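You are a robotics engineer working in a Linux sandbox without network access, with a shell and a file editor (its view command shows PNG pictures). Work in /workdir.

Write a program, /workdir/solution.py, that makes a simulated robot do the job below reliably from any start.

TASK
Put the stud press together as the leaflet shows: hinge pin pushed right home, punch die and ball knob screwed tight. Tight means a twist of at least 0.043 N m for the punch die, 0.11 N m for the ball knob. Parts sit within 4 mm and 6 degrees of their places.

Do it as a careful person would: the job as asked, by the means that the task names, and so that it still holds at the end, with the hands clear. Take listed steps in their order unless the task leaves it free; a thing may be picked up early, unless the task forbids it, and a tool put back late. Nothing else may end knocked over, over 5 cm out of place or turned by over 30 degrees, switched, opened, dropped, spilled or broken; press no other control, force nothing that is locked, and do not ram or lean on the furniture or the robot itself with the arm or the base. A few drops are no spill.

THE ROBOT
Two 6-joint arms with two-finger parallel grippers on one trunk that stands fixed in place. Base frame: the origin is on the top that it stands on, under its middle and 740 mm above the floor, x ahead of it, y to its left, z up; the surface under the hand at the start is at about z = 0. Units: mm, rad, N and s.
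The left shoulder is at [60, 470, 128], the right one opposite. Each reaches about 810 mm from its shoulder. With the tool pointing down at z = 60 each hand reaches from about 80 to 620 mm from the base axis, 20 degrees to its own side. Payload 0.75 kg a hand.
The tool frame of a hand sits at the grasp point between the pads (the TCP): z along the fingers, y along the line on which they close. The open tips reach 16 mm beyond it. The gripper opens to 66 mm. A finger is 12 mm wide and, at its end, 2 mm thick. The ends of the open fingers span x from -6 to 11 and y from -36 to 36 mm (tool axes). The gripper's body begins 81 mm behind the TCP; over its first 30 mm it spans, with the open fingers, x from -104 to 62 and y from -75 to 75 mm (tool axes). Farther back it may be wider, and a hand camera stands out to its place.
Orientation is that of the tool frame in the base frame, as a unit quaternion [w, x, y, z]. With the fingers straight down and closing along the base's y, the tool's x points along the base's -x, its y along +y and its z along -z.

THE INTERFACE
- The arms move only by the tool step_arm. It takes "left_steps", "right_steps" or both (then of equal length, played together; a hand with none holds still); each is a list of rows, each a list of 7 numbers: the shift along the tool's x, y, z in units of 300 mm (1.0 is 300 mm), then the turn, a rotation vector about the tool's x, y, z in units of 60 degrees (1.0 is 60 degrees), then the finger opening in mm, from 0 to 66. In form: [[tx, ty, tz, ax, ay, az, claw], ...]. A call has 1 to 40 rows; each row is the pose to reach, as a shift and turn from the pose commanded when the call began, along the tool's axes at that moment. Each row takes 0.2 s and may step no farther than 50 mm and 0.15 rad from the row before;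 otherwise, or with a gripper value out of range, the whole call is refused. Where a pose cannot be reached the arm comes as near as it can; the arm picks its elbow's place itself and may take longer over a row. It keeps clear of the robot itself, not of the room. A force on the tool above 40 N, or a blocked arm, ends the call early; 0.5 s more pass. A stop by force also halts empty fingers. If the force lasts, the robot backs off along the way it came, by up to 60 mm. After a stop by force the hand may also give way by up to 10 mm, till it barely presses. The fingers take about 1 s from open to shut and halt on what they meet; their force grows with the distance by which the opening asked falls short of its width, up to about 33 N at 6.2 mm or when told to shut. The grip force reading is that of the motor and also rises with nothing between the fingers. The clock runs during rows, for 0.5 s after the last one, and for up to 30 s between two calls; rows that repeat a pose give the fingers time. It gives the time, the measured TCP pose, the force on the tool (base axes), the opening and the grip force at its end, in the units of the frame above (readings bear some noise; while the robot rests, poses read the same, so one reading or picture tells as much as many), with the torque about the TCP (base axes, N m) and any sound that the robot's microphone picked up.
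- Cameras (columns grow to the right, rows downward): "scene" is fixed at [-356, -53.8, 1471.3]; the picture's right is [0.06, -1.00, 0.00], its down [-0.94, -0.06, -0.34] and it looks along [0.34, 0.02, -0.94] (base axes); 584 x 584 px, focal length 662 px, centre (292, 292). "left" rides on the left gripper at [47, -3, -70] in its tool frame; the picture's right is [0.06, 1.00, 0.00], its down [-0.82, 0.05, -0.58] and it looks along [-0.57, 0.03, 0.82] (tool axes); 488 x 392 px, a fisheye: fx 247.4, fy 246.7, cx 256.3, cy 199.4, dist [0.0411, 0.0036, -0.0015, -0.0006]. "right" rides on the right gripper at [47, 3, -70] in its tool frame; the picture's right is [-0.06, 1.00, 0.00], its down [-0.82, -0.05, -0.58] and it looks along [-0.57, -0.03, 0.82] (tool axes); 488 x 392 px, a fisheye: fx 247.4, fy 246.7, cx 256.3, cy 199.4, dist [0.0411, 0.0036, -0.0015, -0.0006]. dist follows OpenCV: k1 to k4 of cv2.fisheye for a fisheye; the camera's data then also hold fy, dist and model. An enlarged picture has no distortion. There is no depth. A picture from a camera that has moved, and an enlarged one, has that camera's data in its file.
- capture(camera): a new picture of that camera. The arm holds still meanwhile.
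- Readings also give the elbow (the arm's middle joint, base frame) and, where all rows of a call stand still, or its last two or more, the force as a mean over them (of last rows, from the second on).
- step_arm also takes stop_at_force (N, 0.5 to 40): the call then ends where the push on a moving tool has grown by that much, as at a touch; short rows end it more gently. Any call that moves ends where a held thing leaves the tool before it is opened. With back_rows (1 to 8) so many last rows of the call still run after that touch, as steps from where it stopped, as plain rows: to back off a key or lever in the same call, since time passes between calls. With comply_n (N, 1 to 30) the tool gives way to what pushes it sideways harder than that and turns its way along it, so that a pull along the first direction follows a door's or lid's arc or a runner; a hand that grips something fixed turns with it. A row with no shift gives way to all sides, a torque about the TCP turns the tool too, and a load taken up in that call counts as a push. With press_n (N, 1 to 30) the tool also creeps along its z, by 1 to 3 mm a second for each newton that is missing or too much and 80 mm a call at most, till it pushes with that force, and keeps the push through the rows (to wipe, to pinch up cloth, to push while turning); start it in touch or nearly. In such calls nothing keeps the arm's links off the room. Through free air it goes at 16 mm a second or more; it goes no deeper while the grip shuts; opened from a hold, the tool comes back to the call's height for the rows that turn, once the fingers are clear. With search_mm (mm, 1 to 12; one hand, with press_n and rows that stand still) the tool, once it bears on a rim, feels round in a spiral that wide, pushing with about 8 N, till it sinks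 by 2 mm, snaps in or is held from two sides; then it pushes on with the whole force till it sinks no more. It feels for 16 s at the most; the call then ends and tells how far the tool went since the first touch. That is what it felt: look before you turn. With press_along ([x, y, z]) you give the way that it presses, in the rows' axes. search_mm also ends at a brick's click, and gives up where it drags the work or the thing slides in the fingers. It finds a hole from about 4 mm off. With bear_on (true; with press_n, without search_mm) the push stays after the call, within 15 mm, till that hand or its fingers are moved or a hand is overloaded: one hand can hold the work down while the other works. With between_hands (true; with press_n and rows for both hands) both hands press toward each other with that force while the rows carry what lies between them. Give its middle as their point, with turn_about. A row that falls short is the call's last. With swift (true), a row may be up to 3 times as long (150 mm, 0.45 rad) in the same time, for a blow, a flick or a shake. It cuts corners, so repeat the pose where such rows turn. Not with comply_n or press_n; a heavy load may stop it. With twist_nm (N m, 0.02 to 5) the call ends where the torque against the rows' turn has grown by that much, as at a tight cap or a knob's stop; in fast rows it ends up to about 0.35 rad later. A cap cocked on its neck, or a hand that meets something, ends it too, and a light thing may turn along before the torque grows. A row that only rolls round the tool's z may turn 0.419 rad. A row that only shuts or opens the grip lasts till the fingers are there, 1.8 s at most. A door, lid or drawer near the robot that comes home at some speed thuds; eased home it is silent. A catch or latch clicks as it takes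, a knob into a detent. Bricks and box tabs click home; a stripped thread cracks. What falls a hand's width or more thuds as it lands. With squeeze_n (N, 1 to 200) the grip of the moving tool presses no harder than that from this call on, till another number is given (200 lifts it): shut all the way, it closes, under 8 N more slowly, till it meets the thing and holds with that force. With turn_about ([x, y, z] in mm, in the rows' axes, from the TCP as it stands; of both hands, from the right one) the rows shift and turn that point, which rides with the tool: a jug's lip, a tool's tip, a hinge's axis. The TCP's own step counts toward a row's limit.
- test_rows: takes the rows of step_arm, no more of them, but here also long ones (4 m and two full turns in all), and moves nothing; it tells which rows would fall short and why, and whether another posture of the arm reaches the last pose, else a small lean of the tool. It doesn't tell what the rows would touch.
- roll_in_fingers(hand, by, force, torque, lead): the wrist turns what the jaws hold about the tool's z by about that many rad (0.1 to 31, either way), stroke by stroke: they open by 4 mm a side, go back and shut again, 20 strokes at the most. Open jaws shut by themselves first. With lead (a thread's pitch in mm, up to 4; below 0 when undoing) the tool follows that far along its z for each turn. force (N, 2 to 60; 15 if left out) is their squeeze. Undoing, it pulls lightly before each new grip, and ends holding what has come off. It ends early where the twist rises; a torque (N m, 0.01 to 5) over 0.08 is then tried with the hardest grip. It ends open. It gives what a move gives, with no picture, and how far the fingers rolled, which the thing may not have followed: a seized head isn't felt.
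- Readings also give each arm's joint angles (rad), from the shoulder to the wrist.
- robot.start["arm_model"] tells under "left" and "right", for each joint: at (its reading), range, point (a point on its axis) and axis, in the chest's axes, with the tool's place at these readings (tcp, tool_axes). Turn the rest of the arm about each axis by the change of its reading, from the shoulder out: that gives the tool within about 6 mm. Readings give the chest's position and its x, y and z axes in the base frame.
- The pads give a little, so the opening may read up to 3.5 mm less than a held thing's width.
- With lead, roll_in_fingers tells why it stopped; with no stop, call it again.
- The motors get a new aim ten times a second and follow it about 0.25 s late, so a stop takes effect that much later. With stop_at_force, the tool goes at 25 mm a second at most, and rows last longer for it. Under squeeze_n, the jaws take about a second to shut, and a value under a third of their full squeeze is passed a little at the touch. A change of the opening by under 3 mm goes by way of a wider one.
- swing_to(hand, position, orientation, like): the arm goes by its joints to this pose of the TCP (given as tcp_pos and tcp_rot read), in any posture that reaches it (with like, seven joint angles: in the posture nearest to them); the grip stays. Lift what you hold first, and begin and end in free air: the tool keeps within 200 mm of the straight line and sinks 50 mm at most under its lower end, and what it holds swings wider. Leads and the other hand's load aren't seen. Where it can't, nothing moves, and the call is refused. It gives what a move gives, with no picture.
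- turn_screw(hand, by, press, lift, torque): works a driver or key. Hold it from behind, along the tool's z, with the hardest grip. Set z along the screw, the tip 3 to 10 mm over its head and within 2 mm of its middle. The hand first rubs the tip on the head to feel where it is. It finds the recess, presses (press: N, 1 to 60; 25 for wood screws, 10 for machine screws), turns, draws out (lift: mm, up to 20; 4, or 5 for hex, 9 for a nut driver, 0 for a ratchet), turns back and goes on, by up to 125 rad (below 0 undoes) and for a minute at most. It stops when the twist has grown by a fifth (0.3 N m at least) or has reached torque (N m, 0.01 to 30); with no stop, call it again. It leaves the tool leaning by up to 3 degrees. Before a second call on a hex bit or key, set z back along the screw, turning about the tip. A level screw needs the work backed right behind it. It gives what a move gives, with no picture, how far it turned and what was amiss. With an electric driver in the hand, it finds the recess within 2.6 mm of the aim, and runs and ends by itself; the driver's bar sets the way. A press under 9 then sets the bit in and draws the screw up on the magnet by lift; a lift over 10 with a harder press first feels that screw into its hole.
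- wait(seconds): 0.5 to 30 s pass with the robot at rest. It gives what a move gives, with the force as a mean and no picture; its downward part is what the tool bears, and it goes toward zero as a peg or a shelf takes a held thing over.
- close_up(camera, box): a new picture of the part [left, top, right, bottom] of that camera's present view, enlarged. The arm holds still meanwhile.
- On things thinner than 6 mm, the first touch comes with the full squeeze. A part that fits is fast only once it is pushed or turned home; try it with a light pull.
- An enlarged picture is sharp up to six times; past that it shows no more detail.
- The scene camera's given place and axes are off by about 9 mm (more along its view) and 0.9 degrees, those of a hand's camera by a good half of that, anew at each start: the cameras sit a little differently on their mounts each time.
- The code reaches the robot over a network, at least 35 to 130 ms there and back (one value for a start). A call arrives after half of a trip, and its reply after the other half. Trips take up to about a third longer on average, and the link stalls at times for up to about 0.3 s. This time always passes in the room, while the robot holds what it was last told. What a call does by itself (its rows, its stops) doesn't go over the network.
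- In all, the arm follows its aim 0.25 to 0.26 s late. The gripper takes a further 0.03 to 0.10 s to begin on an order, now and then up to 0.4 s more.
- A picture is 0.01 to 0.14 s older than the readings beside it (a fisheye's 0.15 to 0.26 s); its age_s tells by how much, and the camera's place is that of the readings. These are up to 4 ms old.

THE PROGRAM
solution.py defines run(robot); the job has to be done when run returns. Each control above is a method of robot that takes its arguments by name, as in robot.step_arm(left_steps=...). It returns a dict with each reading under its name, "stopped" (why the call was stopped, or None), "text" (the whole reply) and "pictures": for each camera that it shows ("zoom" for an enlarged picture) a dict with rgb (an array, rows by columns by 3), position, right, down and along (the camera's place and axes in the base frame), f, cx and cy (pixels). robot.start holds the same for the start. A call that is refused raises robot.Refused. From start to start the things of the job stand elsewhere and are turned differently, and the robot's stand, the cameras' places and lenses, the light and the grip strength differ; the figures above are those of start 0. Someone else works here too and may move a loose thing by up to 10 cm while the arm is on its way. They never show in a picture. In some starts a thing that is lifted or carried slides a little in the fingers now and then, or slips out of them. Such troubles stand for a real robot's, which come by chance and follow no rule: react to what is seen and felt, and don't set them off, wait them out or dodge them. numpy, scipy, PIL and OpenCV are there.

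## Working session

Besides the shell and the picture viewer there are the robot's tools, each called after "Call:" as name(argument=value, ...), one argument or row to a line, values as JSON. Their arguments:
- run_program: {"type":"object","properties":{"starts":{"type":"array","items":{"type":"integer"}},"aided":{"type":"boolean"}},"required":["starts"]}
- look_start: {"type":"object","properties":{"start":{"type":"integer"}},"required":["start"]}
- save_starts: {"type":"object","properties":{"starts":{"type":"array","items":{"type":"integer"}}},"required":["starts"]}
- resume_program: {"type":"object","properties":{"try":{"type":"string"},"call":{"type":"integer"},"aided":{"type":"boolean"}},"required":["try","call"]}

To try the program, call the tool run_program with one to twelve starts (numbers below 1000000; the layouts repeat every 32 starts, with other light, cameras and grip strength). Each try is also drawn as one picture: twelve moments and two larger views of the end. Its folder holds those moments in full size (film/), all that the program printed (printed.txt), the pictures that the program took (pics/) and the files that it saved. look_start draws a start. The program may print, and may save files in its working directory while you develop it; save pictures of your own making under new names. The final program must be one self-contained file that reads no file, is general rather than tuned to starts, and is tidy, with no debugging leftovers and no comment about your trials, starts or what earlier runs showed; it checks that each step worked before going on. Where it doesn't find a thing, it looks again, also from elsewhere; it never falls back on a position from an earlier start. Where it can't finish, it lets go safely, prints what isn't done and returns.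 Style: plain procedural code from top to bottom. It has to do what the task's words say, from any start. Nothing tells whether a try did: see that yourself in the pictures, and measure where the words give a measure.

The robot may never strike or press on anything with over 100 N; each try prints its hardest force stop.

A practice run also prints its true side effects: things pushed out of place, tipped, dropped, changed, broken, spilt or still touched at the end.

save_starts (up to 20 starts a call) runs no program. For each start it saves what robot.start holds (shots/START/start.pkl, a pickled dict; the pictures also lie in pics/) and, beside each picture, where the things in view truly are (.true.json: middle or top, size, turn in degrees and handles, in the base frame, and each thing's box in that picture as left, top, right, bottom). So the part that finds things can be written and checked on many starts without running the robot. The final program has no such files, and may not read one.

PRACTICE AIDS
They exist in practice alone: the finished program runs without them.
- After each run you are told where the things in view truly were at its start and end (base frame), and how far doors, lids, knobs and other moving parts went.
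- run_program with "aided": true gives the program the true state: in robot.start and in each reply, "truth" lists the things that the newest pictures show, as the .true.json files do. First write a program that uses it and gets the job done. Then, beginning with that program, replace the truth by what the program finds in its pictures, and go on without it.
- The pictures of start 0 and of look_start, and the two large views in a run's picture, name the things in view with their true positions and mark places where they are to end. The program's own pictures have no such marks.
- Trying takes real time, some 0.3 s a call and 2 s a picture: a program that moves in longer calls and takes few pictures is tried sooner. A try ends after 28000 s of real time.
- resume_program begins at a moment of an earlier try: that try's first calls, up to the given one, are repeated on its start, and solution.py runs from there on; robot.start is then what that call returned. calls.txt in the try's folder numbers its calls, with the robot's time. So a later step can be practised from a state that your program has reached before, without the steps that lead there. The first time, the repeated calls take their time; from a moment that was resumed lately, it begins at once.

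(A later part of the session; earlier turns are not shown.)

View /tmp/m.png

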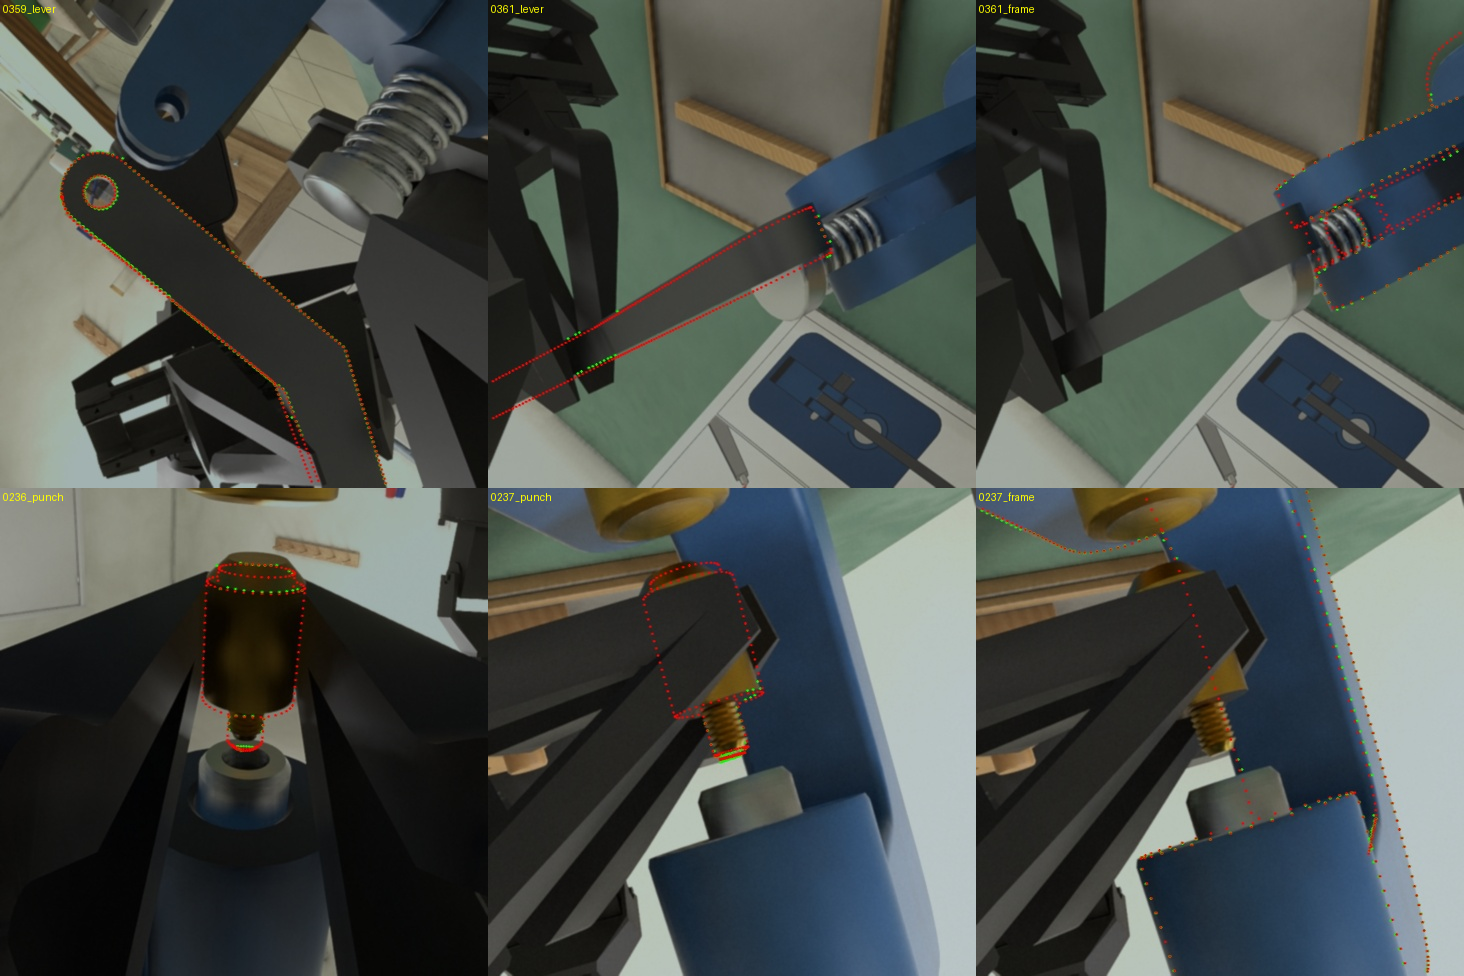

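```bash
cd /workdir; ls; wc -l src/*.py
```

```text
dev
pics
runs
shots
solution.py
src
src_047
src_049
src_050
start0
   111 src/a_math.py
   106 src/b_arm.py
   171 src/c_shape.py
   198 src/d_image.py
   175 src/e_things.py
   282 src/f_motion.py
   245 src/g_sight.py
   347 src/h_search.py
   216 src/i_hold.py
   137 src/j_frame.py
   194 src/k_fetch.py
   479 src/l_steps.py
  2661 total
```

```bash
cd /workdir; cat src/l_steps.py
```

```text
# ---------------------------------------------------------------- putting the parts in

# Where a tip is tried, in turn, round the spot at which the hole seems to be: along the fingers, and across them.
DITHER = [(0, 0), (0, 0), (1, 0), (-1, 0), (0, 0.7), (0, -0.7), (2, 0), (-2, 0), (1, 1), (-1, -1), (1, -1), (-1, 1)]

# The sides, in the frame's axes, from which the knob is watched onto its stud.
KNOB_SIDES = unit([(-0.2, 0.95, 0.25), (-0.5, 0.1, 0.85)])


def tool_for(hand, place, gap=0.0):
    """The tool pose that has the held round part at its place, drawn back along its axis by the gap."""
    T = aimed(place[:3, 2], held_pose(hand)[:3, 0], place[:3, 3])
    return T @ shift(0, 0, gap) @ inv(arms[hand].grip)


def gap_left(hand):
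    """How far the held part still has to go."""
    return off_place(arms[hand].held, held_pose(hand))[1]


def bring(hand, gap):
    """Carries the held part to a gap before its place, spun so that the hand has room for the rest of the way.

    With the knob, the wrist arrives wound back, ready to screw.
    """
    arm = arms[hand]
    tools, cost = rate_place(hand, arm.held, arm.grip, arm.width, (gap, *PARTS[arm.held].gaps))
    if arm.held == "knob":
        cost += 5 * np.abs(rough_joints(hand, tools[:, 0])[:, 5] + 2.4)
    arm.way_out = tools[go_to_best(hand, tools[:, 0], cost), 0]


def hover(hand, place, gap, within=0.5):
    """Holds the round part a gap before its place, right on the axis."""
    settle(hand, tool_for(hand, place, gap), within, 5, 1 - 0.7 * np.abs(place[:3, 2]), arms[hand].grip)


def post_watch(hand, mouth, elevations):
    """Puts the other hand's camera where it sees the held part go in at the mouth, across this hand's line of sight."""
    points = mouth + np.outer([2, 6, 12, 20], place_of(arms[hand].held)[:3, 2])
    go_and_see(other(hand), points, (130, 190), elevations, [arms[hand].held], [dict(hand=hand, q=arms[hand].q)], 80)


def watch_knob(side):
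    """Puts the left hand's camera where it sees the stud from this side."""
    points = apply(place_of("knob"), np.outer([-30, -12, -4, 4, 12], EZ))
    go_and_see("left", points, (140, 200), (5, 70), ["knob", "lever"], side=world["frame"][:3, :3] @ side)


def pictures_of(hand, sight):
    """Enlarged pictures of the ball `sight`, from the cameras that show best how the held part goes in."""
    if arms[hand].held != "knob":
        return [zoom(side, *sight) for side in ([hand] if arms[hand].held == "pin" else HANDS)]
    first = zoom("left", *sight)
    watch_knob(KNOB_SIDES[np.argmin(KNOB_SIDES @ ((camera_pose(first)[:3, 3] - sight[0]) @ world["frame"][:3, :3]))])
    return [first, zoom("left", *sight)]


def line_up(hand, gap, sight):
    """Holds the round part a gap before its place, as the cameras see it. Returns the place to aim at.

    While the ram is above the spring, it is aimed at the spring's middle.
    """
    arm = arms[hand]
    for _ in range(3):
        views = pictures_of(hand, sight)
        anchors, place = gauge(hand, views), place_of(arm.held)
        if arm.held == "ram" and gap > 85:
            place[:2, 3] = follow_spring(views, anchors)
        miss = offset(held_pose(hand), tool_for(hand, place, gap) @ arm.grip)
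        hover(hand, place, gap)
        if norm(np.cross(miss[:3], place[:3, 2])) < 2.5 and norm(miss[3:]) < 0.04:
            break
    return place


def follow_spring(views, anchors):
    """Where the spring's middle stands now."""
    doubt = np.diag([3, 3, 0.3, 0.003, 0.003, 0.01]) ** 2
    world["spring"], share = home_in("spring", views, [world["spring"]], grid(5, 0.8), doubt, *anchors)
    if share < 0.3 or off_place("spring", world["spring"])[0] > 7:
        forget("spring")
        raise Setback("the spring has left its place")
    return world["spring"][:2, 3]


def gap_seen(hand, sight):
    """How far the held part still has to go, as the cameras see it, where the thing that it goes on may give way."""
    arm = arms[hand]
    grips = arm.grip, arm.sure_grip
    gauge(hand, pictures_of(hand, sight))
    gap = gap_left(hand)
    arm.grip, arm.sure_grip = grips
    return gap


def thread_in(hand, mouth, depth, sight):
    """Gets the held part's tip into the hole that it meets at the gap `mouth`, trying until it goes in."""
    name = arms[hand].held
    for x, y in DITHER:
        place = line_up(hand, mouth + 4, sight)
        if x or y:
            sideways = aimed(place[:3, 2], tool_pose(hand)[:3, 2])[:3, :2]
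            place = moved(place, *sideways @ (1.5 * x if name == "pin" else x, y))
            hover(hand, place, mouth + 4)
        slide(hand, tool_for(hand, place, mouth - depth), 2)
        if gap_left(hand) < mouth - 2.2 and (name != "knob" or gap_seen(hand, sight) < mouth - 1.8):
            return
        slide(hand, moved(tool_pose(hand), *(mouth + 5 - gap_left(hand)) * place[:3, 2]), 2.5, lean=True)
    raise Setback(f"the {name} does not go in")


def feed(hand, gaps):
    """Moves the held part on along its axis, and makes sure that it follows."""
    for gap in gaps:
        slide(hand, tool_for(hand, place_of(arms[hand].held), gap), 2.5)
        if gap_left(hand) > gap + 5:
            raise Setback(f"the {arms[hand].held} sticks")


def confirm(name, short=2.5):
    """Looks whether a part that was let go sits at its place."""
    locate(name)
    if not in_place(name, short):
        raise Setback(f"the {name} does not sit right")


def screw_home(hand, start, squeeze, twist, lead, plenty):
    """Turns what is between the fingers clockwise, stroke by stroke from the tool pose `start`, until it is tight.

    It is tight when it has met the twist again and again, or when it has been given more turn (`plenty`, in rad)
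    than its thread can take and slips between the pads. The hand follows by `lead` mm a turn.
    """
    arm, firm = arms[hand], 0
    holding, arm.held, arm.way_out = arm.held, None, back(start, 40)
    for _ in range(24):
        if not holding:
            roll(hand, rough_joints(hand, start)[5] - arm.q[5])
            settle(hand, start, 1.0, 3)
            set_fingers(hand, 0, lean=True, squeeze_n=squeeze)
        if arm.gap < arm.wide - 24:
            raise Setback("there is nothing to turn between the fingers")
        before, holding = arm.q[5], False
        met = "torque" in (roll(hand, 2.7 - before, 0.1, twist_nm=twist)["stopped"] or "")
        turned = arm.q[5] - before
        open_up(hand)
        firm, plenty = (firm + 1 + (turned < 0.9)) * met, plenty - turned
        if firm >= 4 or plenty < 0:
            return
        start = back(start, -lead * turned / (2 * np.pi))
    raise Setback("the thread does not come tight")


def fit_cup():
    hand, mouth = fetch("cup"), apply(world["frame"], ANVIL_TOP * EZ)
    bring(hand, 24)
    post_watch(hand, mouth, (5, 35))
    thread_in(hand, 15, 6, (mouth + 8 * EZ, 38))
    feed(hand, (4, -0.5))
    let_go(hand)
    confirm("cup")


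def fit_spring():
    hand, mouth = fetch("spring"), place_of("spring")[:3, 3]
    bring(hand, 18)
    post_watch(hand, mouth, (35, 55))
    line_up(hand, 6, (mouth + 12 * EZ, 40))
    slide(hand, tool_for(hand, place_of("spring"), -1.5), 2.5)
    let_go(hand)
    confirm("spring")


def fit_ram():
    hand, seat = fetch("ram"), place_of("spring")[:3, 3]
    bring(hand, 108)
    post_watch(hand, seat + 30 * EZ, (28, 48))
    thread_in(hand, 87.7, 4.5, (seat + 44 * EZ, 50))
    slide(hand, moved(tool_pose(hand), z=68 - gap_left(hand)), 2)
    slide(hand, tool_for(hand, place_of("ram"), 64), 2)
    thread_in(hand, 57.7, 4.5, (seat + 20 * EZ, 50))
    feed(hand, (44, 30, 15, 0))
    let_go(hand)
    note_frame(world["frame"])
    confirm("ram")


def ram_lift(hand):
    """How far the ram stands above its place, as the hand over it sees it."""
    T = place_of("ram")
    view = zoom(hand, apply(T, (0, 0, 80)), 45)
    doubt = np.diag([0.5, 0.5, 4, 0.004, 0.004, 0.03]) ** 2
    seen, _ = home_in("ram", [view], [T], np.outer(np.arange(-2, 13, 0.8), EZ), doubt, *anchored([view], "frame"))
    return seen[2, 3] - T[2, 3]


def fit_punch():
    """One hand holds the punch die up into the ram; the other turns the ram down onto it."""
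    place, engaged = place_of("punch"), in_place("punch", 6)
    if engaged:
        hand = PARTS["punch"].hand
        take(hand, "punch", *stage("punch"))
    else:
        hand = fetch("punch")
        bring(hand, 16)
        post_watch(hand, place[:3, 3] - 8.5 * EZ, (5, 35))
        line_up(hand, 13, (place[:3, 3] - 14 * EZ, 38))
    turner = other(hand)
    tools = world["ram"] @ SPINS @ back(across(92, 0), 6)
    leaning = turn(unit(np.cross(tools[0, :3, 3] - SHOULDER[turner], EZ)), 10 * DEG)
    leaning = pose(leaning[:3, :3] @ tools[:, :3, :3], tools[:, :3, 3])
    cost = rate_poses(turner, approach(leaning), surroundings(turner, ["ram"]), 40, want=8, need=0.5)
    best = np.argmin(cost + np.abs(rough_joints(turner, tools)[:, 5]))
    tool = last_look(turner, "ram", leaning[best], 40)[1] @ inv(world["ram"]) @ tools[best]
    if not engaged:
        slide(hand, tool_for(hand, place, 4), 2)
        hover(hand, place, 4)
        for radius in (1.2, 2, 2.8, 3.6, None):
            if ram_lift(turner) < 2.5:
                break
            if radius is None:
                raise Setback("the punch does not go in")
            circle(hand, tool_for(hand, place, 4), EZ, radius)
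    slide(hand, moved(tool_pose(hand), z=gap_left(hand) + 1), 2)
    arms[turner].wide, arms[turner].way_out = 40, tool_pose(turner)
    reach_in(turner, moved(tool, z=2))
    arms[hand].held, arms[hand].way_out = None, back(tool_pose(hand), 40)
    world["punch"] = place
    start = moved(tool, z=2) @ turn(EZ, -2.6 - arms[turner].q[5])
    screw_home(turner, start, 200, 0.12, 0, 30)
    withdraw(turner)
    let_go(hand)
    confirm("punch", 0.8)


def watch_lever(side, elevations):
    """A picture from the left hand, from this side, of the held lever's eye and of the hinge."""
    hinge = apply(world["frame"], HINGE)
    if side is not None:
        points = apply(world["frame"], HINGE + [[0, 0, 15], [0, 0, 25], [20, 0, 25], [-14, 0, 8]])
        go_and_see("left", points, (140, 200), elevations, ["lever"], side=world["frame"][:3, :3] @ side)
    return zoom("left", [hinge + 10 * EZ, apply(held_pose("right"), (85, 0, 0))], 30)


def slot_lever(hand, place):
    """Gets the held lever's eye down between the cheeks, dipping it by a turn of the wrist."""
    arm = arms[hand]
    bring(hand, 50)
    slide(hand, moved(place, z=28) @ inv(arm.grip), 8)
    settle(hand, moved(place, z=27) @ inv(arm.grip), 1.5, 3, pivot=arm.grip)
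    gauge(hand, [watch_lever(EY, (5, 35)), watch_lever((-0.8, 0, 0.6), (20, 60))])
    for aside in (0, 0, 0.4, -0.4, 0, 0.8, -0.8, 0.2, -0.2, 1.2, -1.2):
        above = moved(place @ shift(0, 0, aside), z=27) @ inv(arm.grip)
        settle(hand, above, 0.3, 6, 0.15 + 0.85 * np.abs(place[:3, 2]), arm.grip)
        tool = tool_pose(hand)
        dip = -12.5 / np.cross(tool[:3, 2], (held_pose(hand) - tool)[:3, 3])[2]
        roll(hand, dip, 0.03)
        if held_pose(hand)[2, 3] < place[2, 3] + 18.5 and abs(arm.torque @ tool[:3, 2]) < 0.3:
            slide(hand, moved(place, z=1) @ inv(arm.grip), 2, pivot=arm.grip)
            if gap_left(hand) < 6:
                return
            slide(hand, above, 3, lean=True, pivot=arm.grip)
        else:
            roll(hand, -dip, 0.05)
        gauge(hand, [watch_lever(None, None)])
    raise Setback("the lever does not go between the cheeks")


def work_pin_in(hand):
    """Pushes the held pin on, too lightly to tip the frame, and twists it to and fro so that it does not bind."""
    place, beat, goal = place_of("pin"), np.arange(1, 33), arms[hand].goal
    twists = place @ turn(EZ, 0.14 * np.sin(beat * np.pi / 4)) @ inv(place)
    aims = [pushing(hand, tool, -4 * place[:3, 2], tool[:3, 3]) for tool in twists @ tool_for(hand, place, gap_left(hand) - 2)]
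    drive(hand, goal + (aims - goal) * np.minimum(beat / 4, 1)[:, None], lean=True)


def run_pin_through(holder, pinner, place):
    """Works the pin through the lever's eye and the far cheek. Where it stalls, the eye is led round in a circle."""
    for radius in (1.5, 1.5, 1.5, 2.5, 2.5, 3.5, 3.5, 4.5, 2.5, 2.5):
        gap = gap_left(pinner)
        if gap > 5:
            work_pin_in(pinner)
        if gap < 12:
            return
        if gap_left(pinner) > gap - 2:
            circle(holder, place @ inv(arms[holder].grip), place[:3, 2], radius)
    raise Setback("the pin does not go through the lever")


def fit_lever():
    """One hand holds the lever between the cheeks; the other runs the hinge pin through them."""
    locate("pin")
    pin_tool, pin_grasp = stage("pin")
    holder, pinner = fetch("lever"), PARTS["pin"].hand
    place, hinge = place_of("lever") @ turn(EZ, 2 * DEG), apply(world["frame"], HINGE)
    slot_lever(holder, place)
    take(pinner, "pin", pin_tool, pin_grasp)
    lift(pinner)
    for side in (EY, None, None):
        gauge(holder, [watch_lever(side, (0, 25))])
        miss = norm((held_pose(holder) - place)[:3, 3] @ place[:3, :2])
        settle(holder, place @ inv(arms[holder].grip), 0.6, 5, pivot=arms[holder].grip)
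        if miss < 1.5:
            break
    bring(pinner, 55)
    thread_in(pinner, 38.6, 9, (hinge + 28 * place_of("pin")[:3, 2], 48))
    run_pin_through(holder, pinner, place)
    let_go(pinner)
    let_go(holder)
    confirm("lever")


def fit_pin():
    """Pushes the hinge pin right home with the shut fingertips."""
    hand, place = PARTS["pin"].hand, place_of("pin")
    for push in (8, 11, 14, None):
        if in_place("pin", 0.8):
            return
        if push is None or not in_place("pin", 26):
            raise Setback("the pin is not home")
        tools = (place @ shift(0, 0, 56.2) @ SPINS[:, None] @ across(0, [0, 15, -15]) @ shift(0, 0, -16)).reshape(-1, 4, 4)
        ways = np.stack([moved(tools, *gap * place[:3, 2]) for gap in (35, 0)], 1)
        cost = rate_poses(hand, ways, surroundings(hand, ["pin"]), 0, want=10, need=0)
        arms[hand].way_out, tool = ways[go_to_best(hand, ways[:, 0], cost, opening=0)]
        near = moved(tool, *(off_place("pin", world["pin"])[1] + 6) * place[:3, 2])
        slide(hand, near, 6)
        settle(hand, near, 1.0, 3)
        slide(hand, moved(tool, *-push * place[:3, 2]), 2)
        withdraw(hand)
        world["pin"] = place
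        locate("pin")


def show_hole(hand):
    """Shows the held knob to the other hand's camera and notes where its hole is. Tells how far that is off the tool's axis."""
    arm, watcher = arms[hand], other(hand)
    poses = aimed(unit((0.2, 1, 0.35)), -EZ, (300, -130, 340)) @ SPINS
    go_to_best(hand, poses, rate_poses(hand, poses[:, None], surroundings(hand), load=load_of(hand)))
    T = held_pose(hand)
    go_and_see(watcher, [T[:3, 3] + 16 * tool_pose(hand)[:3, 2]], (130, 170), (5, 40), ["knob"], side=tool_pose(hand)[:3, 2])
    view = zoom(watcher, T[:3, 3], 32)
    shifts = grid(10, 1, facing(camera_pose(view), T[:3, 3]))
    seen, _ = home_in("knob", [view], [T], shifts, np.diag([4, 4, 4, 0.002, 0.002, 0.002]) ** 2, slack=0.1)
    hole = find_hole(view, seen[:3, 3], tool_pose(hand)[:3, 1])
    hole = tool_pose(hand)[:3, 1] if hole is None else hole
    arm.grip = arm.sure_grip = inv(tool_pose(hand)) @ aimed(-hole, T[:3, 0], T[:3, 3])
    return angle_between(hole, tool_pose(hand)[:3, 2])


def knob_stroke(hand, point):
    """The tool pose, at this point and along the stud, from which a long stroke starts with the fingers level."""
    tools = aimed(-place_of("knob")[:3, 2], np.array([EZ, -EZ]), point)
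    wrist = rough_joints(hand, tools)[:, 5]
    return tools[np.argmin(np.where(wrist > -2.9, wrist, np.inf))]


def reach_for_knob(hand):
    """Puts the open fingers round the knob on its stud. Returns the tool pose."""
    park(other(hand))
    tool, _ = last_look(hand, "knob", knob_stroke(hand, apply(world["knob"], 3 * EZ)), 46)
    arms[hand].wide, arms[hand].way_out = 46, back(tool, 45)
    reach_in(hand, tool)
    return tool


def swing_straight(hand):
    """Swings the lever by its knob, about the hinge, into the frame's middle plane."""
    hinge = world["frame"] @ shift(*HINGE)
    swing = hinge @ turn(EZ, -azimuth((inv(hinge) @ place_of("knob"))[:3, 3])) @ inv(hinge)
    slide(hand, swing @ tool_pose(hand, arms[hand].goal), 1.5, lean=True, rest=1)
    note_frame(world["frame"])


def fit_knob():
    hand = PARTS["knob"].hand
    if in_place("knob", 10):
        start = reach_for_knob(hand)
    else:
        fetch("knob")
        if show_hole(hand) > 9 * DEG:
            raise Setback("the knob's hole points aside")
        bring(hand, 40)
        slide(hand, tool_for(hand, place_of("knob"), 21), 5)
        watch_knob(KNOB_SIDES[0])
        thread_in(hand, 11.3, 8, (apply(place_of("knob"), -2 * EZ), 45))
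        swing_straight(hand)
        arms[hand].wide, world["knob"] = 46, place_of("knob")
        start = knob_stroke(hand, tool_for(hand, world["knob"], 6.5)[:3, 3])
    screw_home(hand, start, PARTS["knob"].squeeze, 0.14, 1.0, 56)
    withdraw(hand)
    confirm("knob", 4)


def straighten_lever():
    """Sees to it that the lever is left in the middle of its play."""
    hand = PARTS["knob"].hand
    for limit in (2, 2.5, 3, 3.5):
        if not inspect("lever", place_of("lever")):
            break
        world["knob"] = place_of("knob")
        if abs((inv(world["frame"]) @ world["knob"])[1, 3]) < limit:
            return
        reach_for_knob(hand)
        set_fingers(hand, 0, squeeze_n=PARTS["knob"].squeeze)
        swing_straight(hand)
        let_go(hand)
    raise Setback("the lever does not stand straight")


# ---------------------------------------------------------------- the job

STEPS = {"cup": fit_cup, "spring": fit_spring, "ram": fit_ram, "punch": fit_punch, "lever": fit_lever, "pin": fit_pin,
         "knob": fit_knob}
SIDES = {"left": (["die tray", "cup", "spring", "ram", "punch", "pin"], (150, 230, 0)),
         "right": (["lever tray", "lever", "knob"], (130, -210, 0))}


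def look_round():
    """Finds the frame, learns the arms' errors from it, and finds all the other things."""
    if "leaflet" not in world:
        park("right")
        find_frame("left")
        for hand in HANDS:
            study_frame(hand, 6)
            park(hand)
        find_leaflet()
    for hand, (names, centre) in SIDES.items():
        names = [name for name in names if name not in world and (name not in mislaid or "tray" in name)]
        if names:
            seek(hand, names, np.array(centre))


def assemble():
    """Does whatever is left of the job."""
    look_round()
    if not mounted:
        set_frame()
    for name, step in STEPS.items():
        if name not in mounted:
            locate(name)
            if name in ("punch", "knob") or not in_place(name, 0.8 if name == "pin" else 2.5):
                step()
            mounted.append(name)
            note_frame(world["frame"])
    mounted.remove("pin")
    locate("pin")
    fit_pin()
    mounted.append("pin")
    straighten_lever()


def run(robot):
    link.robot = robot
    take_readings(robot.start)
    for hand in HANDS:
        as_view(hand, robot.start["pictures"][hand])
    finish(robot)


def finish(robot):
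    for attempt in range(16):
        try:
            if attempt:
                clear_hands()
                if "leaflet" in world:
                    refind_frame("left", world["frame"])
            assemble()
            clear_hands()
            print("The stud press is put together.")
            return
        except (Setback, robot.Refused) as trouble:
            print("Setback:", trouble)
    try:
        clear_hands()
    except (Setback, robot.Refused) as trouble:
        print("Setback:", trouble)
    print("Not done:", ", ".join(name for name in STEPS if name not in mounted))
```

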